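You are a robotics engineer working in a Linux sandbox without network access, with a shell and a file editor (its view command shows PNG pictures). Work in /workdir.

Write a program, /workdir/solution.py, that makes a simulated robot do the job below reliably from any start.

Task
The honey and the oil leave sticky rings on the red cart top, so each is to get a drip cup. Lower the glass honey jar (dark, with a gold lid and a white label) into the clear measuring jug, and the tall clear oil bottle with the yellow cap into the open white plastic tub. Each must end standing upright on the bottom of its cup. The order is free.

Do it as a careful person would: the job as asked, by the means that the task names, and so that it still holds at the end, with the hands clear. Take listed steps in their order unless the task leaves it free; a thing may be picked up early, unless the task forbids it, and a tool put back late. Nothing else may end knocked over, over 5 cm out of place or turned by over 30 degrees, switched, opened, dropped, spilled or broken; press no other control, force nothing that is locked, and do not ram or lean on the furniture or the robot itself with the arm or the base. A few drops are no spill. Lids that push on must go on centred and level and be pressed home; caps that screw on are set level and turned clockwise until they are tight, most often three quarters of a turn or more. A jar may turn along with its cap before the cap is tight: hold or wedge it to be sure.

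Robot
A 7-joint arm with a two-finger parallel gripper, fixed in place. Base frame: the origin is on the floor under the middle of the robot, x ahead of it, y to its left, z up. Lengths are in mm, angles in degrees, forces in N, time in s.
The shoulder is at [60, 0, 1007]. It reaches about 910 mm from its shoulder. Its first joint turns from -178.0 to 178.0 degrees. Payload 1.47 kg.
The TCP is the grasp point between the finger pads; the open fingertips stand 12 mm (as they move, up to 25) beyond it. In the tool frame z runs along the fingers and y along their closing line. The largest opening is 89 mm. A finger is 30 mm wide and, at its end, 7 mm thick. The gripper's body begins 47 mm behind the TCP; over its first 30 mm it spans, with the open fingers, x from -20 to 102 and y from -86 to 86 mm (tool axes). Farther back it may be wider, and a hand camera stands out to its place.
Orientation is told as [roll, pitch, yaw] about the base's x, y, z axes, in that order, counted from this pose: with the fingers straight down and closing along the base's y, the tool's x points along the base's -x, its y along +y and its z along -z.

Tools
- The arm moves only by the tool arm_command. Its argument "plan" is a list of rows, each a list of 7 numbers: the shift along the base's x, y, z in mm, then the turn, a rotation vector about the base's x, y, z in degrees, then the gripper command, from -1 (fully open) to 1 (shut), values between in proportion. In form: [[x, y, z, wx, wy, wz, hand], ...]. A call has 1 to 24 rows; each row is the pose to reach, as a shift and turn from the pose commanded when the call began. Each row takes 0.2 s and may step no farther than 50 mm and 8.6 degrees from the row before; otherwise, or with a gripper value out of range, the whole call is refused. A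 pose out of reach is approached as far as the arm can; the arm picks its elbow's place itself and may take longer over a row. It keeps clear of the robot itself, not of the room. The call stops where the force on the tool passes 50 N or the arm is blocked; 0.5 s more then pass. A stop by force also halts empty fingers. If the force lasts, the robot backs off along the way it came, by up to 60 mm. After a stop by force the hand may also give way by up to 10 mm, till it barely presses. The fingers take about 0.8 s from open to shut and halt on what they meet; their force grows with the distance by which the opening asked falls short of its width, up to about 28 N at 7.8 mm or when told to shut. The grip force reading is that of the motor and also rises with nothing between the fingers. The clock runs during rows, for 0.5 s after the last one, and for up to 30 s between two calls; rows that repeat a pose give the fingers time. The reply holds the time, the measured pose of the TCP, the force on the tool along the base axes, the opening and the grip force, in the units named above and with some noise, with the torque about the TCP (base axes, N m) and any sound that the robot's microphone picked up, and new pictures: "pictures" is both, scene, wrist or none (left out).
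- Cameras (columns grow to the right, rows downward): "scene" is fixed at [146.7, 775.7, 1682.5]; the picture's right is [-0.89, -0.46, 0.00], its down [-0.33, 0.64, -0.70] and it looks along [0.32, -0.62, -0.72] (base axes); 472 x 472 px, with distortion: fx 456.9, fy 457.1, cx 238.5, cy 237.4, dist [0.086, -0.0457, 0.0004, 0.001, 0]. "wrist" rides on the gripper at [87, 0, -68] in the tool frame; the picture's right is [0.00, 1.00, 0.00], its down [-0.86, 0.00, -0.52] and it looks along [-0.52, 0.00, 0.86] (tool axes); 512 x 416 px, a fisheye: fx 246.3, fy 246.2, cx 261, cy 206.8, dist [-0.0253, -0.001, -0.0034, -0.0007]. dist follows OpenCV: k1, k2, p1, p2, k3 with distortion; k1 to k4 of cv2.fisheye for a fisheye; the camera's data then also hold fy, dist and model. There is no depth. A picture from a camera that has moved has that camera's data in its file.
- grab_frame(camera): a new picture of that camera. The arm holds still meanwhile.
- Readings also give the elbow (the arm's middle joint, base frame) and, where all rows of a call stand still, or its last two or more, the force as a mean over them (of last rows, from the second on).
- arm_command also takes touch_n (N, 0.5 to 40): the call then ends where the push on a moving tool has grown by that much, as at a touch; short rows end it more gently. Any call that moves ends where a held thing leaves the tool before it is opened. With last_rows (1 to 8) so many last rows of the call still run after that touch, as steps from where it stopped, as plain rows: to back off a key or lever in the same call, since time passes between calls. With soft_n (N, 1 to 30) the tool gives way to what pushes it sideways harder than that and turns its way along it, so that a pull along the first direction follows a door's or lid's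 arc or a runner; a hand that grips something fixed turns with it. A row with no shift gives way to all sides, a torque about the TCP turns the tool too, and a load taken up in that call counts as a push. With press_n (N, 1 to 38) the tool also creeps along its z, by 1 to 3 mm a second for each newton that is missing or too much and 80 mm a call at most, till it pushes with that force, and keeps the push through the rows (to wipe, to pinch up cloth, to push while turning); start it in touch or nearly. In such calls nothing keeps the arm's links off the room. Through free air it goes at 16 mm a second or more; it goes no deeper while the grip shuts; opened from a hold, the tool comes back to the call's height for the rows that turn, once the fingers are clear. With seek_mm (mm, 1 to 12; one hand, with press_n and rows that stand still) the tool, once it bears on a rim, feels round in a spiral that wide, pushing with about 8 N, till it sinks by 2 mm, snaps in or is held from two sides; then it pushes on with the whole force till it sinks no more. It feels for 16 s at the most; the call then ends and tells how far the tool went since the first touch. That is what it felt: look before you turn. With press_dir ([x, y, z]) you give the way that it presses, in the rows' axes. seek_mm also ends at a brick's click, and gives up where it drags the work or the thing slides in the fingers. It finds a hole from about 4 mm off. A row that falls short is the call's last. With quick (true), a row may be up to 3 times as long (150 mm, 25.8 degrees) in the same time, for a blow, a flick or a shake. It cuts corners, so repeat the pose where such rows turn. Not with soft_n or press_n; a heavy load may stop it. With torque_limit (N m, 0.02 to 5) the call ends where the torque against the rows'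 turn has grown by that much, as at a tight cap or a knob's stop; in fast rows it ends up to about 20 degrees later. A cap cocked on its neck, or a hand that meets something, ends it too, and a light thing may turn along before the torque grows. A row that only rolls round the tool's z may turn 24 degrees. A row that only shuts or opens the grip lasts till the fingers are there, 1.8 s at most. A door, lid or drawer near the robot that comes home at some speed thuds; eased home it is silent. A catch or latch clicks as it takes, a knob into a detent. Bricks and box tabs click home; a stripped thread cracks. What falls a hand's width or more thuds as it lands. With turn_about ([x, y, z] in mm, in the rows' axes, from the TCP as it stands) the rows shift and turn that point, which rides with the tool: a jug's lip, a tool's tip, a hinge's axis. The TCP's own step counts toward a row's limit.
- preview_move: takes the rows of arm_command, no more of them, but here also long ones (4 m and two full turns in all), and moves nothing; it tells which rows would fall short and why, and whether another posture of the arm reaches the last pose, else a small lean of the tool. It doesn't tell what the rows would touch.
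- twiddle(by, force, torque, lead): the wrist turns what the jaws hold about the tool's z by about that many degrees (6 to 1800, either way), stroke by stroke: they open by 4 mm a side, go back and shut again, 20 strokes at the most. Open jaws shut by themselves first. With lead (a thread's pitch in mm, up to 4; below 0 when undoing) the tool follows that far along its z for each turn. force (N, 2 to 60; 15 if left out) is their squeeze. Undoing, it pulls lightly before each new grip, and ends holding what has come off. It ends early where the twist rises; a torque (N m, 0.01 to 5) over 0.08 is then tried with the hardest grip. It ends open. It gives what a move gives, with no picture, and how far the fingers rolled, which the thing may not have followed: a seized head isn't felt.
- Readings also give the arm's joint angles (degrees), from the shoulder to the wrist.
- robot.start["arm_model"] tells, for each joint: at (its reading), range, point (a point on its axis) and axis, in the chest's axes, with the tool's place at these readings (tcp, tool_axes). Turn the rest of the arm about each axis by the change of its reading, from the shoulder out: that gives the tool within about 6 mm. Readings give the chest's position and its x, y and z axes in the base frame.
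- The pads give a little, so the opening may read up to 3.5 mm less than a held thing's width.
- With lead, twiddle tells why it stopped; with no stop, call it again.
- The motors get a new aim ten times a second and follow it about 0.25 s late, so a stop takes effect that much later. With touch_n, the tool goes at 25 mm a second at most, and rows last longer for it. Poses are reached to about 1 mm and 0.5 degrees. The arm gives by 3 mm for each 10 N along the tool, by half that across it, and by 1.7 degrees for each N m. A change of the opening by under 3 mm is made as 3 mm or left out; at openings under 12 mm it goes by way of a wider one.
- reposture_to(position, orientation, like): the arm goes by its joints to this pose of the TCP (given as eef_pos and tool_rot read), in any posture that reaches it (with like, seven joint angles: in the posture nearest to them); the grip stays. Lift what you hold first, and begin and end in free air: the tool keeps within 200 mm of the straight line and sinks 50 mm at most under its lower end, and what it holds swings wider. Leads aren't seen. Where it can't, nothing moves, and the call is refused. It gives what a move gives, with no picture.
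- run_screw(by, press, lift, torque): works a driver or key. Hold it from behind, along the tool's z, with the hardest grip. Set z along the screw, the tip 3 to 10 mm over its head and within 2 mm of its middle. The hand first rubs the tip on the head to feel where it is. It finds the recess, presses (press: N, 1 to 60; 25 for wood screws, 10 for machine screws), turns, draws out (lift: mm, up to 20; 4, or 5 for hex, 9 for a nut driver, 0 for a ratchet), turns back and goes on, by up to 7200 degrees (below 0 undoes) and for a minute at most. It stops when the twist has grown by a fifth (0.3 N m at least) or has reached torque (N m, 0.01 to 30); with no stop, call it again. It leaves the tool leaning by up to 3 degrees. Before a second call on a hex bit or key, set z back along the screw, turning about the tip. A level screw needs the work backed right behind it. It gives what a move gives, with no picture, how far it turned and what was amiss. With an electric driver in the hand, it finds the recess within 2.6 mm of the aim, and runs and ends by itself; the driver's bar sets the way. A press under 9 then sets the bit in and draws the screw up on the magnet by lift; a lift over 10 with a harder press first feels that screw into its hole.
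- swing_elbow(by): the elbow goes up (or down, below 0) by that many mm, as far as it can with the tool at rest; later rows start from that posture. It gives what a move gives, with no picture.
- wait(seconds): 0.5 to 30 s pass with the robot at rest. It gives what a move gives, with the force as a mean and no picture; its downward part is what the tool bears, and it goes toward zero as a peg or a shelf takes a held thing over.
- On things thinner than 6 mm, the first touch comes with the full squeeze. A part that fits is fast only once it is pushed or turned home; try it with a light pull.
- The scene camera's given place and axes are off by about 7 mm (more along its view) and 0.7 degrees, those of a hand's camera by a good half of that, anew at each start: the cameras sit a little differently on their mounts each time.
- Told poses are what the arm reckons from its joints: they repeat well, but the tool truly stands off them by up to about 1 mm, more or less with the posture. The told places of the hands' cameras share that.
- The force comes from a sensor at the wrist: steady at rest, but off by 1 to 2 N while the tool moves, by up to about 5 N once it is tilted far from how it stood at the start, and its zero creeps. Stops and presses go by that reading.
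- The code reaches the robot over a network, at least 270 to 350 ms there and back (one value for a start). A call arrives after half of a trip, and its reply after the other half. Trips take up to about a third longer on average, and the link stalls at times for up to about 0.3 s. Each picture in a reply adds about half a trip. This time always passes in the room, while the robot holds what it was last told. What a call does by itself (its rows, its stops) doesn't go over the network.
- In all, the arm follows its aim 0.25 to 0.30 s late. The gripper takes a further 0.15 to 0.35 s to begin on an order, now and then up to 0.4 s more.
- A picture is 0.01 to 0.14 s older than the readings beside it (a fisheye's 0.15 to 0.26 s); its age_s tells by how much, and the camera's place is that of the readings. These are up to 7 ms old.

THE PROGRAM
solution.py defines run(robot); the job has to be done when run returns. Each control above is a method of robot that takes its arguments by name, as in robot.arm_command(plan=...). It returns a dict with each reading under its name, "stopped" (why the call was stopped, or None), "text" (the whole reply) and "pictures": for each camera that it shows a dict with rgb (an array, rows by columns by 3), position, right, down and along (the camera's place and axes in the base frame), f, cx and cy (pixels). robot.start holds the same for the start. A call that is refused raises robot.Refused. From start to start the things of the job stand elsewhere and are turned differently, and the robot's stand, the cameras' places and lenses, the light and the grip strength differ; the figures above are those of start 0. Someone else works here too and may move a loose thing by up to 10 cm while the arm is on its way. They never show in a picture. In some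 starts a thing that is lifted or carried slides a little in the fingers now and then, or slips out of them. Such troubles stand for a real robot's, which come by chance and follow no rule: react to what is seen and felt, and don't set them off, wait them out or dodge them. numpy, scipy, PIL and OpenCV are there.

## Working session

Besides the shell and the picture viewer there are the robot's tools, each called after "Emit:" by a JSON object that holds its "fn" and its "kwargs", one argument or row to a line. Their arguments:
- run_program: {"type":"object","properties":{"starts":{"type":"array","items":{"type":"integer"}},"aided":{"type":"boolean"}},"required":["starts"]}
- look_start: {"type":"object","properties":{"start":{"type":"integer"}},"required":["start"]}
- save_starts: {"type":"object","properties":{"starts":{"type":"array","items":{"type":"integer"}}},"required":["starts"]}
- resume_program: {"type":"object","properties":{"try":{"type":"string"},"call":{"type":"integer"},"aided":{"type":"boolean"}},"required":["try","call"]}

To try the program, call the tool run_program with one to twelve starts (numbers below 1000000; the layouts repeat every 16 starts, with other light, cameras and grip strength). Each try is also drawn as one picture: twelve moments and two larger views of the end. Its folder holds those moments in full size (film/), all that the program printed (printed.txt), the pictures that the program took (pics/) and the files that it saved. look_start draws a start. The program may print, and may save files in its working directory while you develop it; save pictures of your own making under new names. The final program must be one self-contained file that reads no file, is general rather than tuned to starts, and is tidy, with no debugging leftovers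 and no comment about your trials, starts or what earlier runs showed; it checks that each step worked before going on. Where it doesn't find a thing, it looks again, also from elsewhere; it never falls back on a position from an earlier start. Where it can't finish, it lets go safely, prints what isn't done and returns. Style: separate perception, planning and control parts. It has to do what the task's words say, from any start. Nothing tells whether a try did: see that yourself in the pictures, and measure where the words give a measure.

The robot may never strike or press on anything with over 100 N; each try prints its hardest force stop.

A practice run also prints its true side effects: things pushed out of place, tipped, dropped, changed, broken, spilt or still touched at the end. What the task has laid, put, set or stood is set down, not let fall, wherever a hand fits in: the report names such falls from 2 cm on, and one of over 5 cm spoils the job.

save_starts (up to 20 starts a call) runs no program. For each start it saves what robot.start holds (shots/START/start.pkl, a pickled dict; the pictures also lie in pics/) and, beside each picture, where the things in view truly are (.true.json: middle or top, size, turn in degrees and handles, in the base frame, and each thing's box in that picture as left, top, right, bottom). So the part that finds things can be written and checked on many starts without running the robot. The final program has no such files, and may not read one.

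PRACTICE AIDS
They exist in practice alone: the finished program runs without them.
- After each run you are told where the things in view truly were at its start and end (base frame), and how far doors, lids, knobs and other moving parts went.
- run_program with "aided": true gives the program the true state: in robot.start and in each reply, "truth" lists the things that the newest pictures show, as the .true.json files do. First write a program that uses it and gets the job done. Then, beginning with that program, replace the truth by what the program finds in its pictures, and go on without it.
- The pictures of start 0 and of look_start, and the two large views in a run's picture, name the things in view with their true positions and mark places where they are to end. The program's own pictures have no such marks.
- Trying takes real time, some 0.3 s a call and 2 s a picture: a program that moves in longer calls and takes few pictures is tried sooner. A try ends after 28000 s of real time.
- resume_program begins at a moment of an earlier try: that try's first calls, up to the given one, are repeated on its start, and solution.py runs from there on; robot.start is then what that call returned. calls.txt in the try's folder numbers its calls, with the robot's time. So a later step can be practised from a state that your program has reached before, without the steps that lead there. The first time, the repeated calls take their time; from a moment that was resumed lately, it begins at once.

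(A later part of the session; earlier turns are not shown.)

```bash
cd /workdir && ls runs | tail -20 && ls runs/012_start11 && cat runs/012_start11/trace.txt | cut -c1-200 | sed -n 1,220p
```

```text
009_start96
009_start97
009_start98
010_start105
010_start106
010_start108
010_start109
010_start110
010_start111
010_start27
010_start5019
011_start17
012_start11
012_start112
012_start114
012_start115
012_start116
012_start118
012_start122
012_start126
calls.pkl
calls.txt
film
film.png
pics
printed.txt
solution.py
trace.txt
      TRUTH jar [400.0, -654.0, 908.0, -126.0] [70.0, 70.0, 96.0]
      TRUTH jug [337.0, -200.0, 932.0, 11.0] [173.0, 120.0, 145.0]
      TRUTH bot [634.0, 25.0, 993.0, -149.0] [82.0, 82.0, 265.0]
      TRUTH tub [337.0, -9.0, 910.0, -100.0] [116.0, 113.0, 100.0]
   #0 start n=0 t=0.0 p=[153.7, -360.5, 1233.0] F=[0.0, 0.0, 0.0] gap=88.8 q=[-74, -12, -1, 85, 0, 107, 105] 
   #1 arm_command n=10 t=2.8 p=[133.6, -280.3, 1289.8] F=[0.2, -0.3, -0.5] gap=88.8 q=[-73, -19, -1, 80, 0, 119, 105] 
   #2 arm_command n=14 t=6.5 p=[132.1, -281.0, 1290.5] F=[-0.3, -0.2, -0.1] gap=88.8 q=[-54, -20, -14, 79, -5, 120, 6] 
   #3 arm_command n=4 t=8.3 p=[134.3, -280.3, 1289.1] F=[0.3, 0.1, 0.4] gap=88.8 q=[-54, -34, -10, 96, -9, 103, 10] 
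   #4 reposture_to n=0 t=9.8 p=[133.4, -280.6, 1290.1] F=[0.3, -0.3, -0.2] gap=88.8 q=[-75, -33, 0, 96, 0, 102, 1] 
>> survey  (white tub measuring jug oil bottle honey jar)
   #5 arm_command n=7 t=12.5 p=[139.7, -278.8, 1279.4] F=[0.3, -0.6, 0.6] gap=88.8 q=[-88, -61, 4, 128, 13, 67, -11] 
   #6 grab_frame {'camera': 'wrist'}
   #7 arm_command n=5 t=14.9 p=[202.9, -252.9, 1280.4] F=[0.1, 0.1, 0.5] gap=88.8 q=[-87, -49, 10, 112, 16, 87, -15] 
   #8 grab_frame {'camera': 'wrist'}
   #9 arm_command n=6 t=17.6 p=[256.5, -212.4, 1280.2] F=[0.4, 0.1, 0.6] gap=88.8 q=[-83, -64, 10, 127, 30, 73, -25] 
   #10 grab_frame {'camera': 'wrist'}
   #11 arm_command n=6 t=20.1 p=[301.5, -160.8, 1279.5] F=[0.4, 0.6, 0.3] gap=88.8 q=[-83, -52, 16, 111, 30, 94, -28] 
   #12 grab_frame {'camera': 'wrist'}
   #13 arm_command n=6 t=22.9 p=[331.3, -102.1, 1280.4] F=[0.4, 1.1, 0.5] gap=88.8 q=[-82, -67, 13, 124, 47, 88, -40] 
   #14 grab_frame {'camera': 'wrist'}
   #15 arm_command n=5 t=25.3 p=[347.8, -35.1, 1280.3] F=[0.4, 0.8, 0.4] gap=88.8 q=[-83, -59, 18, 109, 45, 106, -42] 
   #16 grab_frame {'camera': 'wrist'}
   #17 arm_command n=6 t=27.9 p=[348.0, 31.8, 1279.7] F=[0.1, 1.6, 0.6] gap=88.8 q=[-78, -72, 13, 122, 60, 104, -50] 
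   #18 grab_frame {'camera': 'wrist'}
<< best_track (   ) white tub 960.0 [  60.    0. 1007.] 880.0 -> Track([339.7 -10.8] n=4 z=952.8 q=[np.float64(0.71), np.float64(1.0), np.float64(1.0), np.float64(1.0)]) 
<< best_track (   ) measuring jug 1005.0 [  60.    0. 1007.] 880.0 -> Track([ 322.5 -202.6] n=5 z=1003.7 q=[np.float64(0.77), np.float64(0.83), np.float64(0.82), np.float64(0.7), np.float64(0.89)]) 
<< best_track (   ) oil bottle 1129.0 [  60.    0. 1007.] 880.0 -> Track([628.7  23. ] n=5 z=1127.1 q=[np.float64(0.73), np.float64(0.88), np.float64(0.99), np.float64(0.92), np.float64(0.96)]) 
<< best_track (   ) honey jar 959.0 [  60.    0. 1007.] 880.0 -> Track([ 399.9 -648.9] n=7 z=957.2 q=[np.float64(0.96), np.float64(1.0), np.float64(0.99), np.float64(0.97), np.float64(1.0), np.float64
<< survey -> None 
>> locate  measuring jug
   #19 arm_command n=6 t=33.5 p=[330.6, -73.1, 1199.9] F=[0.5, 1.1, 0.2] gap=88.8 q=[-89, -74, 18, 131, 49, 99, -48] 
   #20 grab_frame {'camera': 'wrist'}
   #21 arm_command n=6 t=36.3 p=[306.8, -190.6, 1200.0] F=[0.3, 0.3, 0.6] gap=88.8 q=[-102, -68, 21, 130, 47, 89, -42] 
   #22 grab_frame {'camera': 'wrist'}
   #23 arm_command n=6 t=38.9 p=[198.6, -242.2, 1199.8] F=[0.4, 0.0, 0.8] gap=88.8 q=[-113, -69, 16, 134, 38, 86, -36] 
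   #24 grab_frame {'camera': 'wrist'}
<< confirm  measuring jug  -> True [ 322.7 -202.7] last [ 322.7 -202.8] q=0.89 d=1.31 n=6
<< confirm  measuring jug  -> True [ 322.7 -202.8] last [ 322.7 -203.1] q=0.83 d=0.80 n=7
<< confirm  measuring jug  -> True [ 322.8 -202.8] last [ 321.8 -202.7] q=0.77 d=1.61 n=8
<< locate -> None 
>> locate  honey jar
   #25 arm_command n=16 t=44.3 p=[466.6, -538.5, 1199.7] F=[0.2, -0.2, 0.7] gap=88.8 q=[-81, 19, 36, 73, -16, 58, 9] 
   #26 grab_frame {'camera': 'wrist'}
   #27 arm_command n=6 t=46.9 p=[391.1, -632.9, 1200.9] F=[-0.1, -0.4, 1.2] gap=88.8 q=[-81, 29, 30, 57, -18, 62, 7] 
   #28 grab_frame {'camera': 'wrist'}
   #29 arm_command n=6 t=49.7 p=[271.4, -639.6, 1199.8] F=[0.2, -0.3, 0.8] gap=88.8 q=[-95, 17, 30, 73, -12, 57, 6] 
   #30 grab_frame {'camera': 'wrist'}
<< confirm  honey jar  -> True [ 401.5 -653.4] last [ 401.5 -653.7] q=0.80 d=1.01 n=8
<< confirm  honey jar  -> True [ 400.8 -654.9] last [ 400.5 -655.4] q=0.98 d=0.68 n=9
<< confirm  honey jar  -> True [ 400.2 -655.2] last [ 398.8 -655.5] q=0.88 d=0.91 n=10
<< locate -> None 
<< plan_lid_grasp  [ 400.2 -655.2] [ 323.5 -204.3] 190.0 -> (None -inf) 
<< plan_fetch (Grasp([ 400.2 -655.2] sw=45 lean=45) ([ 320. -500.]) 30.0)
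>> pick  Grasp([ 400.2 -655.2] sw=45 lean=45)
   #31 arm_command n=12 t=55.0 p=[313.1, -627.3, 1128.6] F=[0.0, 0.9, 0.8] gap=88.8 q=[-114, 29, 50, 78, 18, 56, -63] 
   #32 arm_command n=3 t=56.5 p=[312.8, -627.3, 1128.6] F=[0.1, 0.9, 0.8] gap=88.8 q=[-114, 29, 50, 78, 18, 56, -63] 
   #33 arm_command n=23 t=62.0 p=[313.0, -627.7, 1013.6] F=[0.2, 1.1, 0.3] gap=88.8 q=[-117, 33, 51, 92, 19, 42, -71] 
   #34 grab_frame {'camera': 'wrist'}
<< confirm  honey jar  -> True [ 400.7 -655.1] last [ 400.8 -655.2] q=0.96 d=0.57 n=11
   #35 arm_command n=14 t=66.3 p=[359.6, -643.0, 964.4] F=[0.0, 1.2, 0.6] gap=88.8 q=[-107, 40, 46, 88, 16, 36, -69] 
   #36 grab_frame {'camera': 'wrist'}
<< confirm  honey jar  -> True [ 400.5 -655.2] last [ 400.3 -655.1] q=1.00 d=0.43 n=12
   #37 arm_command n=13 t=70.3 p=[399.5, -655.0, 922.9] F=[-1.6, 1.9, 2.4] gap=88.8 q=[-99, 47, 42, 83, 13, 31, -67] 
   #38 grab_frame {'camera': 'wrist'}
<< confirm  honey jar  -> True [ 400.5 -655.2] last [ 400.9 -655. ] q=0.75 d=1.01 n=13
   #39 wait n=0 t=72.2 p=[399.7, -654.7, 922.8] F=[-1.9, 0.9, 3.0] gap=88.8 q=[-99, 47, 42, 83, 13, 32, -67] 
   #40 arm_command n=3 t=74.4 p=[400.7, -654.6, 922.8] F=[-0.4, 0.4, 3.2] gap=68.0 q=[-99, 47, 42, 83, 13, 32, -67] 
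      TRUTH jar [401.0, -655.0, 924.0, -126.0] [70.0, 70.0, 96.0]
   #41 arm_command n=4 t=76.1 p=[400.3, -655.1, 938.9] F=[0.2, 1.2, -4.1] gap=68.0 q=[-99, 46, 42, 83, 13, 33, -66] 
   #42 wait n=0 t=77.5 p=[400.6, -655.0, 938.8] F=[0.4, 1.2, -4.2] gap=68.0 q=[-99, 46, 42, 83, 13, 33, -66] 
<< pick -> None 
      TRUTH jar [320.0, -500.0, 926.0, -126.0] [70.0, 70.0, 96.0]
   #43 arm_command n=16 t=81.6 p=[319.9, -500.3, 940.6] F=[0.2, 1.2, -4.3] gap=68.0 q=[-142, 23, 76, 126, 34, 23, -84] 
>> set_down  Pose([ 320. -500.  922.] sw=45 lean=45) 89.0
      TRUTH jar [321.0, -499.0, 908.0, -126.0] [70.0, 70.0, 96.0]
   #44 arm_command n=23 t=86.0 p=[320.3, -499.6, 923.2] F=[0.3, 1.5, -2.3] gap=68.0 q=[-139, 26, 74, 127, 34, 20, -86] stopped in row 18: the force on the tool changed by as much as was ask
   #45 arm_command n=3 t=88.1 p=[320.4, -499.5, 923.2] F=[0.2, 1.3, 0.7] gap=88.8 q=[-139, 26, 74, 127, 34, 20, -86] 
   #46 arm_command n=12 t=91.4 p=[231.9, -472.5, 1014.8] F=[0.3, 1.2, 0.7] gap=88.8 q=[-175, 49, 104, 131, -15, 36, -50] 
   #47 arm_command n=6 t=93.5 p=[231.7, -472.3, 1128.4] F=[0.0, 1.0, 0.6] gap=88.8 q=[-175, 50, 115, 118, -17, 52, -41] 
   #48 arm_command n=3 t=94.9 p=[231.7, -472.3, 1128.5] F=[0.0, 1.0, 0.6] gap=88.8 q=[-175, 50, 115, 118, -16, 52, -41] 
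<< set_down -> None 
   #49 arm_command n=13 t=98.4 p=[191.3, -486.6, 1199.7] F=[0.6, -0.2, 0.2] gap=88.8 q=[-170, 47, 128, 108, -56, 74, 36] 
   #50 grab_frame {'camera': 'wrist'}
   #51 arm_command n=6 t=101.0 p=[309.9, -482.9, 1200.0] F=[0.4, -0.2, 0.6] gap=88.8 q=[-150, 43, 120, 102, -56, 72, 34] 
   #52 grab_frame {'camera': 'wrist'}
   #53 arm_command n=6 t=103.8 p=[383.6, -384.1, 1200.7] F=[0.6, 0.3, 0.5] gap=88.8 q=[-148, 44, 129, 109, -53, 72, 35] 
   #54 grab_frame {'camera': 'wrist'}
<< best_track (  ) honey jar 959.0 [ 320. -500.] 120.0 -> Track([ 321.6 -500.6] n=3 z=955.9 q=[np.float64(0.92), np.float64(0.96), np.float64(0.78)]) 
>> locate  measuring jug
   #55 arm_command n=10 t=107.3 p=[198.7, -244.8, 1199.4] F=[0.1, -0.1, 0.1] gap=88.8 q=[-157, 77, 163, 130, -54, 106, 53] 
   #56 grab_frame {'camera': 'wrist'}
   #57 arm_command n=6 t=110.0 p=[308.6, -190.7, 1199.7] F=[0.4, 0.2, 0.6] gap=88.8 q=[-142, 71, 158, 129, -53, 97, 47] 
   #58 grab_frame {'camera': 'wrist'}
   #59 arm_command n=6 t=112.8 p=[329.9, -74.2, 1200.8] F=[0.7, 0.7, 0.4] gap=88.8 q=[-132, 71, 163, 132, -44, 92, 42] 
   #60 grab_frame {'camera': 'wrist'}
<< confirm  measuring jug  -> True [ 323.7 -204.1] last [ 324.  -203.6] q=0.77 d=1.62 n=9
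<< confirm  measuring jug  -> True [ 323.7 -204.1] last [ 324.  -204.1] q=0.81 d=0.84 n=10
<< confirm  measuring jug  -> True [ 323.8 -204.1] last [ 324.  -204.3] q=0.90 d=1.25 n=11
<< locate -> None 
>> locate  honey jar
   #61 arm_command n=13 t=116.9 p=[384.2, -386.2, 1199.8] F=[0.5, 0.0, 0.7] gap=88.8 q=[-134, 57, 130, 107, -67, 84, 41] 
   #62 grab_frame {'camera': 'wrist'}
   #63 arm_command n=6 t=119.4 p=[312.3, -482.8, 1199.7] F=[0.2, -0.1, 0.4] gap=88.8 q=[-138, 56, 124, 100, -70, 85, 39] 
   #64 grab_frame {'camera': 'wrist'}
   #65 arm_command n=6 t=122.1 p=[192.1, -486.8, 1199.8] F=[0.6, -0.6, 0.7] gap=88.8 q=[-155, 61, 131, 107, -71, 88, 42] 
   #66 grab_frame {'camera': 'wrist'}
<< confirm  honey jar  -> True [ 321.7 -500.4] last [ 321.4 -500.1] q=0.85 d=1.04 n=4
<< confirm  honey jar  -> True [ 321.7 -500.5] last [ 321.8 -500.7] q=1.00 d=0.66 n=5
<< confirm  honey jar  -> True [ 321.6 -500.5] last [ 319.9 -500.5] q=0.78 d=1.26 n=6
<< locate -> None 
<< plan_lid_grasp  [ 321.6 -500.5] [ 323.8 -204. ] 190.0 -> (Grasp([ 321.6 -500.5] sw=-30 lean=0) 30.0) 
>> pick  Grasp([ 321.6 -500.5] sw=-30 lean=0)
   #67 arm_command n=9 t=126.7 p=[322.0, -500.7, 1128.4] F=[0.1, -0.5, 0.1] gap=88.8 q=[-103, 48, 91, 58, -53, 112, 54] 
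   #68 arm_command n=3 t=128.7 p=[321.9, -500.8, 1128.8] F=[0.0, -0.5, 0.4] gap=76.0 q=[-103, 48, 91, 58, -53, 112, 54] 
   #69 grab_frame {'camera': 'wrist'}
<< confirm  honey jar  -> True [ 320.9 -501. ] last [ 320.8 -503.7] q=0.80 d=0.83 n=7
   #70 arm_command n=21 t=134.3 p=[320.7, -501.0, 1028.5] F=[0.5, 0.2, 0.0] gap=76.0 q=[-116, 54, 94, 81, -55, 98, 61] 
   #71 grab_frame {'camera': 'wrist'}
<< confirm  honey jar  -> True [ 320.  -501.1] last [ 319.7 -503.2] q=0.74 d=0.83 n=8
   #72 arm_command n=13 t=138.4 p=[320.7, -501.3, 969.0] F=[0.1, -0.3, 0.4] gap=76.0 q=[-119, 58, 92, 89, -58, 92, 64] 
   #73 grab_frame {'camera': 'wrist'}
<< confirm  honey jar  -> True [ 320.5 -501. ] last [ 320.4 -498.1] q=0.67 d=1.06 n=9
   #74 wait n=0 t=140.3 p=[320.6, -501.3, 968.8] F=[0.1, -0.4, 0.3] gap=76.0 q=[-119, 58, 92, 89, -58, 92, 64] 
   #75 arm_command n=3 t=142.9 p=[320.7, -501.1, 969.0] F=[0.1, -0.6, 0.2] gap=59.2 q=[-119, 58, 92, 89, -58, 92, 64] 
      TRUTH jar [319.0, -499.0, 925.0, -125.0] [70.0, 70.0, 96.0]
   #76 arm_command n=4 t=144.7 p=[319.6, -501.1, 986.1] F=[0.2, -0.5, -4.8] gap=59.2 q=[-118, 57, 93, 87, -58, 94, 63] 
   #77 wait n=0 t=146.0 p=[319.7, -501.1, 985.9] F=[0.3, -0.6, -4.9] gap=59.2 q=[-118, 57, 93, 87, -58, 94, 63] 
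      TRUTH jar [319.0, -500.0, 1068.0, -125.0] [70.0, 70.0, 96.0]
   #78 arm_command n=16 t=150.1 p=[319.6, -501.7, 1128.5] F=[0.3, -0.3, -5.0] gap=59.2 q=[-103, 48, 91, 57, -53, 112, 54] 
<< pick -> None 
>> sight_cup  measuring jug 
      TRUTH jar [319.0, -203.0, 1068.0, -113.0] [70.0, 70.0, 96.0]
   #79 arm_command n=18 t=154.6 p=[319.3, -204.4, 1128.6] F=[0.2, 0.0, -5.0] gap=59.2 q=[-138, 52, 136, 113, -34, 106, 81] 
   #80 grab_frame {'camera': 'wrist'}
<< confirm  measuring jug  -> True [ 322.9 -204.3] last [ 322.2 -203.1] q=0.60 d=2.05 n=12
<< sight_cup -> None 
   #81 arm_command n=2 t=156.5 p=[318.3, -205.1, 1128.6] F=[0.2, -0.5, -4.6] gap=59.2 q=[-138, 52, 136, 113, -34, 106, 81] 
>> set_down  Pose([ 318.9 -205.   972.5] sw=-42 lean=0) 64.0
      TRUTH jar [318.0, -204.0, 949.0, -113.0] [70.0, 70.0, 96.0]
   #82 arm_command n=24 t=162.2 p=[319.2, -205.5, 1009.4] F=[0.0, -0.6, -4.8] gap=59.2 q=[-141, 60, 128, 133, -43, 93, 84] 
      TRUTH jar [318.0, -202.0, 930.0, -114.0] [70.0, 70.0, 96.0]
   #83 arm_command n=4 t=163.9 p=[318.6, -204.2, 991.0] F=[0.1, -0.2, -5.0] gap=59.2 q=[-142, 61, 127, 136, -44, 91, 85] 
      TRUTH jar [319.0, -203.0, 912.0, -114.0] [70.0, 70.0, 96.0]
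   #84 arm_command n=23 t=168.4 p=[319.1, -205.0, 972.9] F=[0.3, -0.1, -2.9] gap=59.2 q=[-142, 61, 125, 138, -46, 88, 85] stopped in row 19: the force on the tool changed by as much as was ask
   #85 arm_command n=3 t=170.3 p=[318.6, -205.1, 972.8] F=[0.4, -0.3, -0.1] gap=64.3 q=[-142, 61, 125, 138, -46, 88, 85] 
   #86 arm_command n=15 t=174.2 p=[318.8, -205.3, 1132.8] F=[0.2, -0.2, 0.1] gap=64.3 q=[-137, 51, 136, 112, -34, 107, 81] 
   #87 arm_command n=3 t=176.3 p=[318.8, -205.3, 1132.9] F=[0.2, -0.1, 0.0] gap=88.8 q=[-137, 51, 136, 112, -34, 107, 81] 
<< set_down -> None 
>> stands_in_cup  honey jar
   #88 arm_command n=9 t=179.0 p=[180.1, -252.8, 1200.1] F=[0.2, -0.7, 0.6] gap=88.8 q=[-150, 80, 164, 129, -58, 115, 57] 
   #89 grab_frame {'camera': 'wrist'}
   #90 arm_command n=7 t=181.8 p=[307.8, -191.4, 1200.0] F=[0.3, 0.3, 0.4] gap=88.8 q=[-135, 74, 158, 128, -56, 102, 51] 
   #91 grab_frame {'camera': 'wrist'}
   #92 arm_command n=7 t=184.6 p=[333.6, -55.1, 1199.9] F=[-0.2, 0.7, 0.5] gap=88.8 q=[-122, 73, 162, 132, -47, 96, 46] 
   #93 grab_frame {'camera': 'wrist'}
<< best_track (  ) honey jar 963.0 [ 322.9 -204.3] 140.0 -> Track([ 318.7 -205.5] n=3 z=961.8 q=[np.float64(0.63), np.float64(0.92), np.float64(0.79)]) 
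<< stands_in_cup -> True 
PRINT The honey jar stands in the measuring jug.
>> locate  white tub
   #94 arm_command n=4 t=186.9 p=[314.6, -116.7, 1199.7] F=[-0.1, 0.6, 0.0] gap=88.8 q=[-130, 75, 162, 131, -50, 100, 49] 
   #95 grab_frame {'camera': 'wrist'}
   #96 arm_command n=6 t=189.5 p=[339.6, -11.2, 1200.4] F=[-0.2, 0.4, 0.4] gap=88.8 q=[-117, 72, 163, 132, -45, 94, 43] 
   #97 grab_frame {'camera': 'wrist'}
   #98 arm_command n=6 t=192.2 p=[323.0, 96.7, 1199.9] F=[0.4, 1.2, 0.5] gap=88.8 q=[-106, 69, 164, 133, -39, 87, 37] 
   #99 grab_frame {'camera': 'wrist'}
<< confirm  white tub  -> True [337.6 -10.7] last [338.1 -10.6] q=0.68 d=2.17 n=5
<< confirm  white tub  -> True [337.7 -10.7] last [338.  -10.7] q=1.00 d=0.66 n=6
<< confirm  white tub  -> True [337.8 -10.7] last [338.2 -10.6] q=0.92 d=1.39 n=7
<< locate -> None 
>> locate  oil bottle
   #100 arm_command n=7 t=195.1 p=[475.1, 125.5, 1249.5] F=[0.1, 1.3, -0.1] gap=88.8 q=[-96, 44, 144, 110, -44, 77, 31] 
   #101 grab_frame {'camera': 'wrist'}
   #102 arm_command n=6 t=197.7 p=[533.0, 18.0, 1248.0] F=[0.3, 1.3, 0.3] gap=88.8 q=[-101, 42, 136, 104, -47, 77, 31] 
   #103 grab_frame {'camera': 'wrist'}
   #104 arm_command n=6 t=200.4 p=[483.9, -91.8, 1249.3] F=[0.1, 0.4, 0.2] gap=88.8 q=[-115, 49, 142, 108, -51, 83, 36] 
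   #105 grab_frame {'camera': 'wrist'}
<< confirm  oil bottle  -> True [633.8  22. ] last [635.6  21.1] q=0.77 d=1.13 n=6
<< confirm  oil bottle  -> True [634.6  22.4] last [635.   22.8] q=0.97 d=0.59 n=7
<< confirm  oil bottle  -> True [634.7  22.6] last [635.1  23.3] q=0.96 d=0.80 n=8
<< locate -> None 
<< plan_cap_grasp [634.7  22.6] [338.  -10.6] -> Grasp([634.7  22.6] sw=0 lean=45) 
>> pick  Grasp([634.7  22.6] sw=0 lean=45)
   #106 arm_command n=6 t=203.2 p=[547.5, 19.1, 1208.9] F=[0.0, 1.6, 0.2] gap=88.8 q=[-105, 49, 135, 120, -60, 62, 39] 
   #107 arm_command n=3 t=205.1 p=[547.2, 19.0, 1209.0] F=[0.0, 1.8, 0.4] gap=70.1 q=[-105, 49, 135, 120, -60, 61, 39] 
   #108 grab_frame {'camera': 'wrist'}
<< confirm  oil bottle  -> True [634.9  22.6] last [635.1  22.7] q=0.98 d=0.56 n=9
   #109 arm_command n=11 t=208.8 p=[583.5, 20.0, 1173.6] F=[-0.1, 1.1, 0.5] gap=70.1 q=[-101, 46, 127, 120, -63, 55, 40] 
   #110 grab_frame {'camera': 'wrist'}
<< confirm  oil bottle  -> True [634.9  22.7] last [635.   22.8] q=0.94 d=0.52 n=10
   #111 arm_command n=12 t=212.7 p=[626.4, 23.0, 1131.5] F=[-0.1, 1.5, 0.5] gap=70.1 q=[-95, 40, 115, 118, -65, 46, 42] 
   #112 grab_frame {'camera': 'wrist'}
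<< confirm  oil bottle  -> True [634.8  22.7] last [634.7  22.8] q=0.97 d=0.44 n=11
   #113 wait n=0 t=214.7 p=[626.2, 23.2, 1131.6] F=[0.2, 1.6, 0.4] gap=70.1 q=[-95, 40, 115, 118, -65, 46, 42] 
   #114 arm_command n=3 t=217.0 p=[625.7, 24.1, 1131.8] F=[0.0, 2.8, 2.9] gap=31.7 q=[-95, 40, 115, 118, -65, 46, 42] 
      TRUTH bot [634.0, 22.0, 1009.0, -150.0] [82.0, 82.0, 265.0]
   #115 arm_command n=4 t=218.7 p=[625.7, 20.6, 1147.9] F=[0.1, 1.4, -9.0] gap=31.7 q=[-95, 40, 116, 116, -63, 48, 40] 
   #116 wait n=0 t=220.1 p=[625.9, 20.8, 1148.6] F=[0.0, 1.3, -8.9] gap=31.7 q=[-95, 40, 116, 116, -63, 48, 40] 
      TRUTH bot [636.0, 24.0, 1152.0, -150.0] [82.0, 82.0, 265.0]
   #117 arm_command n=16 t=224.4 p=[626.0, 22.7, 1291.2] F=[0.1, 1.3, -8.6] gap=31.7 q=[-87, 34, 120, 91, -51, 65, 29] 
<< pick -> None 
>> sight_cup  white tub 
      TRUTH bot [344.0, 139.0, 1152.0, -155.0] [82.0, 82.0, 265.0]
   #118 arm_command n=19 t=229.1 p=[334.3, 140.0, 1290.9] F=[0.2, 1.4, -8.7] gap=31.7 q=[-106, 49, 173, 117, -47, 92, 60] 
   #119 grab_frame {'camera': 'wrist'}
<< confirm  white tub  -> False [338.  -10.6] last [338.3 -10.6] q=0.92 d=1.39 n=7
      TRUTH bot [295.0, 141.0, 1152.0, -154.0] [82.0, 82.0, 265.0]
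   #120 arm_command n=4 t=231.3 p=[284.8, 141.5, 1291.2] F=[0.1, 1.3, -9.0] gap=31.7 q=[-88, 52, 175, 116, -52, 107, 70] 
   #121 grab_frame {'camera': 'wrist'}
      TRUTH bot [347.0, 209.0, 1151.0, -155.0] [82.0, 82.0, 265.0]
   #122 arm_command n=6 t=234.1 p=[336.6, 210.0, 1290.8] F=[-0.2, 1.5, -9.2] gap=31.7 q=[-86, 40, 166, 110, -54, 99, 71] 
   #123 grab_frame {'camera': 'wrist'}
      TRUTH bot [342.0, 69.0, 1152.0, -155.0] [82.0, 82.0, 265.0]
   #124 arm_command n=9 t=237.3 p=[331.5, 69.5, 1291.1] F=[-0.2, 1.5, -8.6] gap=31.7 q=[-90, 61, 170, 118, -57, 107, 61] 
   #125 grab_frame {'camera': 'wrist'}
<< best_track (   ) white tub 960.0 [338.  -10.6] 150.0 -> Track([337.7  -9.6] n=2 z=960.0 q=[np.float64(0.78), np.float64(0.78)]) 
      TRUTH bot [343.0, 140.0, 1152.0, -155.0] [82.0, 82.0, 265.0]
   #126 arm_command n=5 t=239.8 p=[333.6, 140.5, 1291.5] F=[0.0, 0.8, -8.4] gap=31.7 q=[-87, 51, 168, 115, -56, 103, 67] 
   #127 grab_frame {'camera': 'wrist'}
<< confirm  white tub  -> False [337.7  -9.6] last [337.8  -9.8] q=0.78 d=2.31 n=2
      TRUTH bot [293.0, 142.0, 1152.0, -155.0] [82.0, 82.0, 265.0]
```

View /workdir/start0/pics/000_scene.png

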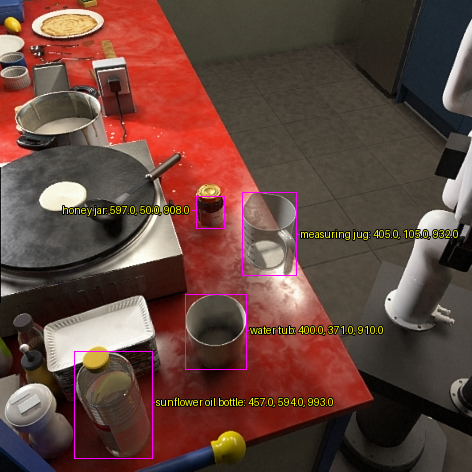

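```bash
cd /workdir && sed -n 220,330p runs/012_start11/trace.txt | grep -v grab_frame | cut -c1-190
```

```text
      TRUTH bot [293.0, 142.0, 1152.0, -155.0] [82.0, 82.0, 265.0]
   #128 arm_command n=4 t=241.9 p=[283.3, 142.6, 1291.4] F=[0.2, 0.7, -8.7] gap=31.7 q=[-88, 52, 175, 116, -52, 108, 71] 
      TRUTH bot [347.0, 209.0, 1151.0, -154.0] [82.0, 82.0, 265.0]
   #130 arm_command n=6 t=244.5 p=[336.2, 210.0, 1290.7] F=[-0.1, 1.2, -8.8] gap=31.7 q=[-85, 40, 166, 110, -55, 98, 71] 
      TRUTH bot [342.0, 70.0, 1152.0, -155.0] [82.0, 82.0, 265.0]
   #132 arm_command n=9 t=247.8 p=[331.7, 70.4, 1291.7] F=[-0.3, 1.6, -8.7] gap=31.7 q=[-90, 61, 170, 118, -57, 107, 61] 
<< best_track (   ) white tub 960.0 [337.7  -9.6] 150.0 -> Track([337.9  -9.5] n=2 z=959.9 q=[np.float64(0.81), np.float64(0.75)]) 
      TRUTH bot [343.0, 141.0, 1152.0, -155.0] [82.0, 82.0, 265.0]
   #134 arm_command n=5 t=250.5 p=[333.5, 141.2, 1291.6] F=[0.4, 1.2, -8.5] gap=31.7 q=[-87, 51, 168, 115, -56, 103, 67] 
<< confirm  white tub  -> False [337.9  -9.5] last [337.6  -9.5] q=0.75 d=2.46 n=2
      TRUTH bot [293.0, 142.0, 1152.0, -155.0] [82.0, 82.0, 265.0]
   #136 arm_command n=4 t=252.8 p=[283.3, 142.6, 1291.1] F=[0.2, 1.3, -8.4] gap=31.7 q=[-87, 52, 175, 116, -52, 108, 71] 
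      TRUTH bot [346.0, 210.0, 1152.0, -156.0] [82.0, 82.0, 265.0]
   #138 arm_command n=6 t=255.3 p=[336.6, 211.6, 1291.9] F=[0.0, 0.8, -8.6] gap=31.7 q=[-85, 39, 166, 109, -54, 99, 72] 
      TRUTH bot [341.0, 69.0, 1152.0, -155.0] [82.0, 82.0, 265.0]
   #140 arm_command n=9 t=258.6 p=[331.1, 70.5, 1291.3] F=[-0.5, 1.1, -8.6] gap=31.7 q=[-90, 61, 170, 118, -58, 107, 61] 
<< best_track (   ) white tub 960.0 [337.9  -9.5] 150.0 -> Track([337.9  -9.5] n=2 z=953.0 q=[np.float64(0.83), np.float64(0.78)]) 
PRINT oil bottle: the white tub is no longer where it was
>> recover 
   #142 arm_command n=2 t=260.6 p=[331.1, 70.8, 1291.4] F=[-0.4, 1.2, -8.5] gap=31.7 q=[-90, 61, 170, 118, -58, 107, 61] 
      TRUTH bot [636.0, 24.0, 1152.0, -151.0] [82.0, 82.0, 265.0]
   #143 arm_command n=18 t=265.0 p=[625.8, 22.8, 1291.6] F=[0.2, 1.6, -8.7] gap=31.7 q=[-68, 54, 128, 89, -76, 84, 37] 
>> set_down  Pose([ 625.7   22.3 1131.2] sw=-0 lean=45) 70.0
      TRUTH bot [634.0, 22.0, 1034.0, -151.0] [82.0, 82.0, 265.0]
   #144 arm_command n=24 t=270.9 p=[625.1, 22.1, 1173.1] F=[-0.1, 1.4, -9.1] gap=31.7 q=[-76, 64, 123, 111, -84, 75, 45] 
      TRUTH bot [635.0, 22.0, 1011.0, -151.0] [82.0, 82.0, 265.0]
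   #145 arm_command n=5 t=273.6 p=[625.5, 21.7, 1150.4] F=[-0.4, 1.5, -9.0] gap=31.7 q=[-78, 65, 121, 114, -86, 73, 47] 
      TRUTH bot [636.0, 23.0, 993.0, -151.0] [82.0, 82.0, 265.0]
   #146 arm_command n=23 t=278.3 p=[625.4, 22.1, 1133.1] F=[0.8, 1.2, -6.2] gap=31.7 q=[-78, 67, 120, 117, -88, 72, 48] stopped in row 19: the force on the tool changed by as much as was ask
      TRUTH bot [638.0, 22.0, 993.0, -151.0] [82.0, 82.0, 265.0]
   #147 arm_command n=3 t=281.2 p=[625.7, 22.4, 1131.6] F=[-0.2, 1.3, 0.4] gap=69.6 q=[-78, 67, 120, 117, -88, 72, 48] 
   #148 arm_command n=11 t=284.3 p=[547.7, 18.2, 1209.5] F=[-0.1, 1.3, 0.2] gap=69.6 q=[-85, 66, 136, 118, -77, 82, 46] 
   #149 arm_command n=3 t=286.1 p=[547.6, 19.3, 1209.4] F=[0.0, 1.3, 0.4] gap=88.8 q=[-85, 66, 136, 118, -77, 82, 46] 
<< set_down -> None 
<< recover -> None 
>> locate  white tub
   #150 arm_command n=10 t=289.1 p=[322.3, 98.0, 1199.8] F=[0.1, 1.3, -0.1] gap=88.8 q=[-88, 74, 162, 131, -48, 98, 47] 
   #152 arm_command n=6 t=291.7 p=[339.7, -9.8, 1200.3] F=[0.3, 0.9, -0.1] gap=88.8 q=[-99, 77, 163, 130, -53, 106, 52] 
   #154 arm_command n=6 t=294.3 p=[314.7, -116.2, 1199.9] F=[-0.1, 0.7, 0.3] gap=88.8 q=[-111, 80, 164, 129, -58, 114, 58] 
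<< confirm  white tub  -> True [338.1 -10.2] last [338.3 -10.8] q=0.92 d=1.39 n=3
<< confirm  white tub  -> True [338.3 -10.4] last [338.3 -10.4] q=1.00 d=0.66 n=4
<< confirm  white tub  -> True [338.2 -10.4] last [338.2 -10.7] q=0.70 d=2.10 n=5
<< locate -> None 
>> locate  oil bottle
   #156 arm_command n=8 t=297.5 p=[486.0, -92.0, 1249.2] F=[-0.3, 0.9, 0.2] gap=88.8 q=[-92, 63, 144, 106, -69, 102, 44] 
   #158 arm_command n=6 t=300.1 p=[535.0, 19.3, 1248.7] F=[-0.1, 1.2, -0.1] gap=88.8 q=[-78, 58, 137, 101, -67, 95, 41] 
   #160 arm_command n=6 t=302.8 p=[476.5, 125.2, 1248.7] F=[-0.3, 1.4, 0.2] gap=88.8 q=[-73, 58, 142, 107, -62, 94, 41] 
<< confirm  oil bottle  -> True [639.5  20.8] last [639.5  20.8] q=0.98 d=0.77 n=1
<< confirm  oil bottle  -> True [639.4  20.2] last [639.4  19.8] q=0.96 d=0.61 n=2
<< confirm  oil bottle  -> True [639.4  19.9] last [639.6  18.6] q=0.82 d=1.03 n=3
<< locate -> None 
<< plan_cap_grasp [639.4  19.9] [338.3 -10.4] -> Grasp([639.4  19.9] sw=0 lean=45) 
>> pick  Grasp([639.4  19.9] sw=0 lean=45)
   #162 arm_command n=6 t=305.6 p=[552.9, 16.7, 1209.5] F=[-0.7, 1.2, 0.5] gap=88.8 q=[-82, 67, 136, 117, -79, 84, 46] 
   #163 arm_command n=3 t=307.5 p=[552.8, 16.6, 1209.4] F=[-0.5, 1.1, 0.4] gap=69.6 q=[-82, 67, 136, 117, -79, 84, 47] 
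<< confirm  oil bottle  -> True [639.3  19.9] last [639.1  20. ] q=0.93 d=0.60 n=4
   #165 arm_command n=11 t=311.2 p=[587.8, 18.4, 1173.7] F=[0.0, 1.6, 0.4] gap=69.6 q=[-80, 68, 129, 117, -84, 79, 47] 
<< confirm  oil bottle  -> True [639.2  20. ] last [639.   20.1] q=0.94 d=0.52 n=5
   #167 arm_command n=12 t=315.2 p=[629.6, 20.0, 1131.3] F=[-0.4, 1.3, 0.2] gap=69.6 q=[-76, 69, 120, 116, -90, 75, 48] 
<< confirm  oil bottle  -> True [639.1  20.1] last [638.9  20.2] q=0.98 d=0.43 n=6
   #169 wait n=0 t=317.2 p=[629.6, 20.0, 1131.3] F=[-0.3, 1.3, 0.3] gap=69.6 q=[-76, 69, 120, 116, -90, 75, 48] 
   #170 arm_command n=3 t=319.7 p=[629.5, 20.6, 1131.7] F=[0.0, 2.6, 1.1] gap=31.7 q=[-76, 69, 120, 116, -90, 74, 48] 
      TRUTH bot [638.0, 19.0, 1009.0, -151.0] [82.0, 82.0, 265.0]
   #171 arm_command n=4 t=321.3 p=[630.4, 18.9, 1148.3] F=[0.2, 1.0, -9.2] gap=31.7 q=[-76, 68, 122, 113, -88, 76, 47] 
   #172 wait n=0 t=322.7 p=[630.2, 18.8, 1148.0] F=[-0.2, 1.6, -8.8] gap=31.7 q=[-76, 68, 122, 113, -88, 76, 47] 
      TRUTH bot [638.0, 20.0, 1153.0, -151.0] [82.0, 82.0, 265.0]
   #173 arm_command n=16 t=326.8 p=[629.8, 20.2, 1291.8] F=[-0.1, 1.6, -8.6] gap=31.7 q=[-66, 55, 128, 88, -79, 86, 37] 
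<< pick -> None 
>> sight_cup  white tub 
      TRUTH bot [344.0, 139.0, 1152.0, -155.0] [82.0, 82.0, 265.0]
   #174 arm_command n=19 t=331.5 p=[335.4, 139.7, 1290.9] F=[0.0, 1.4, -8.8] gap=31.7 q=[-82, 52, 167, 115, -59, 106, 69] 
<< confirm  white tub  -> False [338.3 -10.3] last [338.2 -10.8] q=0.70 d=2.10 n=5
      TRUTH bot [293.0, 141.0, 1152.0, -155.0] [82.0, 82.0, 265.0]
   #176 arm_command n=4 t=333.8 p=[285.1, 141.3, 1291.0] F=[-0.1, 1.1, -8.8] gap=31.7 q=[-82, 52, 174, 115, -54, 111, 73] 
      TRUTH bot [347.0, 208.0, 1151.0, -155.0] [82.0, 82.0, 265.0]
   #178 arm_command n=6 t=336.4 p=[338.4, 209.8, 1290.4] F=[-0.2, 1.2, -9.5] gap=31.7 q=[-80, 41, 164, 110, -57, 102, 73] 
      TRUTH bot [340.0, 68.0, 1152.0, -155.0] [82.0, 82.0, 265.0]
   #180 arm_command n=9 t=339.6 p=[331.9, 69.4, 1291.1] F=[-0.2, 1.4, -8.9] gap=31.7 q=[-84, 62, 170, 118, -60, 111, 63] 
<< best_track (   ) white tub 960.0 [338.3 -10.3] 150.0 -> Track([337.8  -9.3] n=2 z=958.3 q=[np.float64(0.81), np.float64(0.75)]) 
      TRUTH bot [342.0, 141.0, 1152.0, -155.0] [82.0, 82.0, 265.0]
   #182 arm_command n=5 t=342.2 p=[333.5, 141.8, 1291.3] F=[0.0, 1.4, -9.3] gap=31.7 q=[-81, 52, 167, 115, -59, 107, 70] 
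<< confirm  white tub  -> False [337.8  -9.3] last [337.8  -9.2] q=0.75 d=2.45 n=2
      TRUTH bot [292.0, 142.0, 1153.0, -155.0] [82.0, 82.0, 265.0]
   #184 arm_command n=4 t=344.4 p=[283.5, 142.9, 1291.7] F=[0.1, 1.2, -8.9] gap=31.7 q=[-82, 52, 174, 115, -54, 111, 73] 
      TRUTH bot [346.0, 211.0, 1152.0, -155.0] [82.0, 82.0, 265.0]
   #186 arm_command n=6 t=347.1 p=[336.9, 212.0, 1290.6] F=[-0.4, 1.2, -9.0] gap=31.7 q=[-80, 41, 164, 110, -57, 102, 74] 
      TRUTH bot [340.0, 71.0, 1152.0, -155.0] [82.0, 82.0, 265.0]
   #188 arm_command n=9 t=350.4 p=[330.8, 71.6, 1291.6] F=[-0.1, 1.9, -8.9] gap=31.7 q=[-85, 62, 170, 118, -60, 110, 63] 
```

```bash
cd /workdir && for s in 114 116 118 122 126 11; do echo == $s; grep -n -E "PRINT|left the tool|blocked" runs/012_start$s/trace.txt | cut -c1-200; done
```

```text
== 114
102:PRINT The honey jar stands in the measuring jug.
188:PRINT oil bottle: the white tub is no longer where it was
290:PRINT oil bottle: the white tub is no longer where it was
393:PRINT oil bottle: the white tub is no longer where it was
497:PRINT oil bottle: the white tub is no longer where it was
600:PRINT oil bottle: the white tub is no longer where it was
702:PRINT oil bottle: the white tub is no longer where it was
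804:PRINT oil bottle: the white tub is no longer where it was
822:PRINT Not done: the oil bottle is not in the white tub.
== 116
161:PRINT The honey jar stands in the measuring jug.
247:PRINT oil bottle: the white tub is no longer where it was
349:PRINT oil bottle: the white tub is no longer where it was
451:PRINT oil bottle: the white tub is no longer where it was
553:PRINT oil bottle: the white tub is no longer where it was
655:PRINT oil bottle: the white tub is no longer where it was
757:PRINT oil bottle: the white tub is no longer where it was
859:PRINT oil bottle: the white tub is no longer where it was
876:PRINT Not done: the oil bottle is not in the white tub.
== 118
126:PRINT honey jar: the honey jar is no longer where it was
165:PRINT honey jar: the honey jar is no longer where it was
204:PRINT honey jar: the honey jar is no longer where it was
243:PRINT honey jar: the honey jar is no longer where it was
282:PRINT honey jar: the honey jar is no longer where it was
321:PRINT honey jar: the honey jar is no longer where it was
326:PRINT Not done: the honey jar is not in the measuring jug.
413:PRINT oil bottle: the white tub is no longer where it was
515:PRINT oil bottle: the white tub is no longer where it was
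618:PRINT oil bottle: the white tub is no longer where it was
720:PRINT oil bottle: the white tub is no longer where it was
823:PRINT oil bottle: the white tub is no longer where it was
925:PRINT oil bottle: the white tub is no longer where it was
982:   #543 arm_command n=16 t=992.5 p=[453.3, 503.4, 1217.0] F=[-0.6, 1.0, 0.8] gap=0.0 q=[56, 2, -4, 95, 0, 38, 0] stopped in row 8: the held thing left the tool; the commanded pose is 
983:PRINT oil bottle: the arm stopped: stopped in row 8: the held thing left the tool; the commanded pose is now the measured one
988:PRINT Not done: the oil bottle is not in the white tub.
== 122
124:PRINT honey jar: the honey jar is no longer where it was
199:PRINT The honey jar stands in the measuring jug.
285:PRINT oil bottle: the white tub is no longer where it was
339:PRINT oil bottle: the arm fell short of its goal
== 126
164:PRINT The honey jar stands in the measuring jug.
205:   #122 arm_command n=16 t=228.2 p=[377.3, 559.9, 1208.3] F=[0.9, 1.7, -1.4] gap=0.0 q=[-47, -10, 101, 95, 19, 39, -12] stopped in row 8: the held thing left the tool; the commanded pose is 
206:PRINT oil bottle: the arm stopped: stopped in row 8: the held thing left the tool; the commanded pose is now the measured one
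252:   #149 arm_command n=16 t=275.9 p=[376.2, 559.9, 1233.2] F=[1.2, 1.0, -0.9] gap=0.0 q=[-48, -15, 98, 89, 25, 45, -15] stopped in row 9: the held thing left the tool; the commanded pose is 
253:PRINT oil bottle: the arm stopped: stopped in row 9: the held thing left the tool; the commanded pose is now the measured one
344:PRINT oil bottle: the white tub is no longer where it was
447:PRINT oil bottle: the white tub is no longer where it was
549:PRINT oil bottle: the white tub is no longer where it was
651:PRINT oil bottle: the white tub is no longer where it was
707:PRINT oil bottle: the hand does not bear the weight of the oil bottle
716:PRINT Not done: the oil bottle is not in the white tub.
== 11
158:PRINT The honey jar stands in the measuring jug.
244:PRINT oil bottle: the white tub is no longer where it was
347:PRINT oil bottle: the white tub is no longer where it was
404:   #229 arm_command n=16 t=425.0 p=[630.4, 16.3, 1176.4] F=[0.4, 1.7, 0.2] gap=0.0 q=[-72, 69, 125, 110, -89, 81, 46] stopped in row 5: the held thing left the tool; the commanded pose is 
405:PRINT oil bottle: the arm stopped: stopped in row 5: the held thing left the tool; the commanded pose is now the measured one
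451:   #256 arm_command n=16 t=471.0 p=[633.3, 10.4, 1219.5] F=[0.1, 1.6, 0.1] gap=0.0 q=[-68, 67, 128, 102, -88, 86, 42] stopped in row 8: the held thing left the tool; the commanded pose is 
452:PRINT oil bottle: the arm stopped: stopped in row 8: the held thing left the tool; the commanded pose is now the measured one
489:   #276 arm_command n=12 t=505.0 p=[631.5, 7.7, 1140.4] F=[-0.8, 1.9, 0.3] gap=69.6 q=[-71, 77, 125, 115, -97, 84, 47] stopped in row 12: the arm was blocked (forearm on something outside);
490:PRINT oil bottle: the arm stopped: stopped in row 12: the arm was blocked (forearm on something outside); the commanded pose is now the measured one
526:   #296 arm_command n=13 t=538.8 p=[614.6, 6.8, 1157.4] F=[0.1, 1.7, 0.1] gap=69.6 q=[-73, 75, 127, 116, -94, 85, 47] stopped in row 9: the arm was blocked (forearm on something outside); 
527:PRINT oil bottle: the arm stopped: stopped in row 9: the arm was blocked (forearm on something outside); the commanded pose is now the measured one
563:   #316 arm_command n=13 t=572.5 p=[625.9, 5.9, 1146.4] F=[0.0, 1.8, 0.3] gap=69.6 q=[-72, 77, 126, 116, -97, 85, 47] stopped in row 13: the arm was blocked (forearm on something outside);
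564:PRINT oil bottle: the arm stopped: stopped in row 13: the arm was blocked (forearm on something outside); the commanded pose is now the measured one
569:PRINT Not done: the oil bottle is not in the white tub.
```

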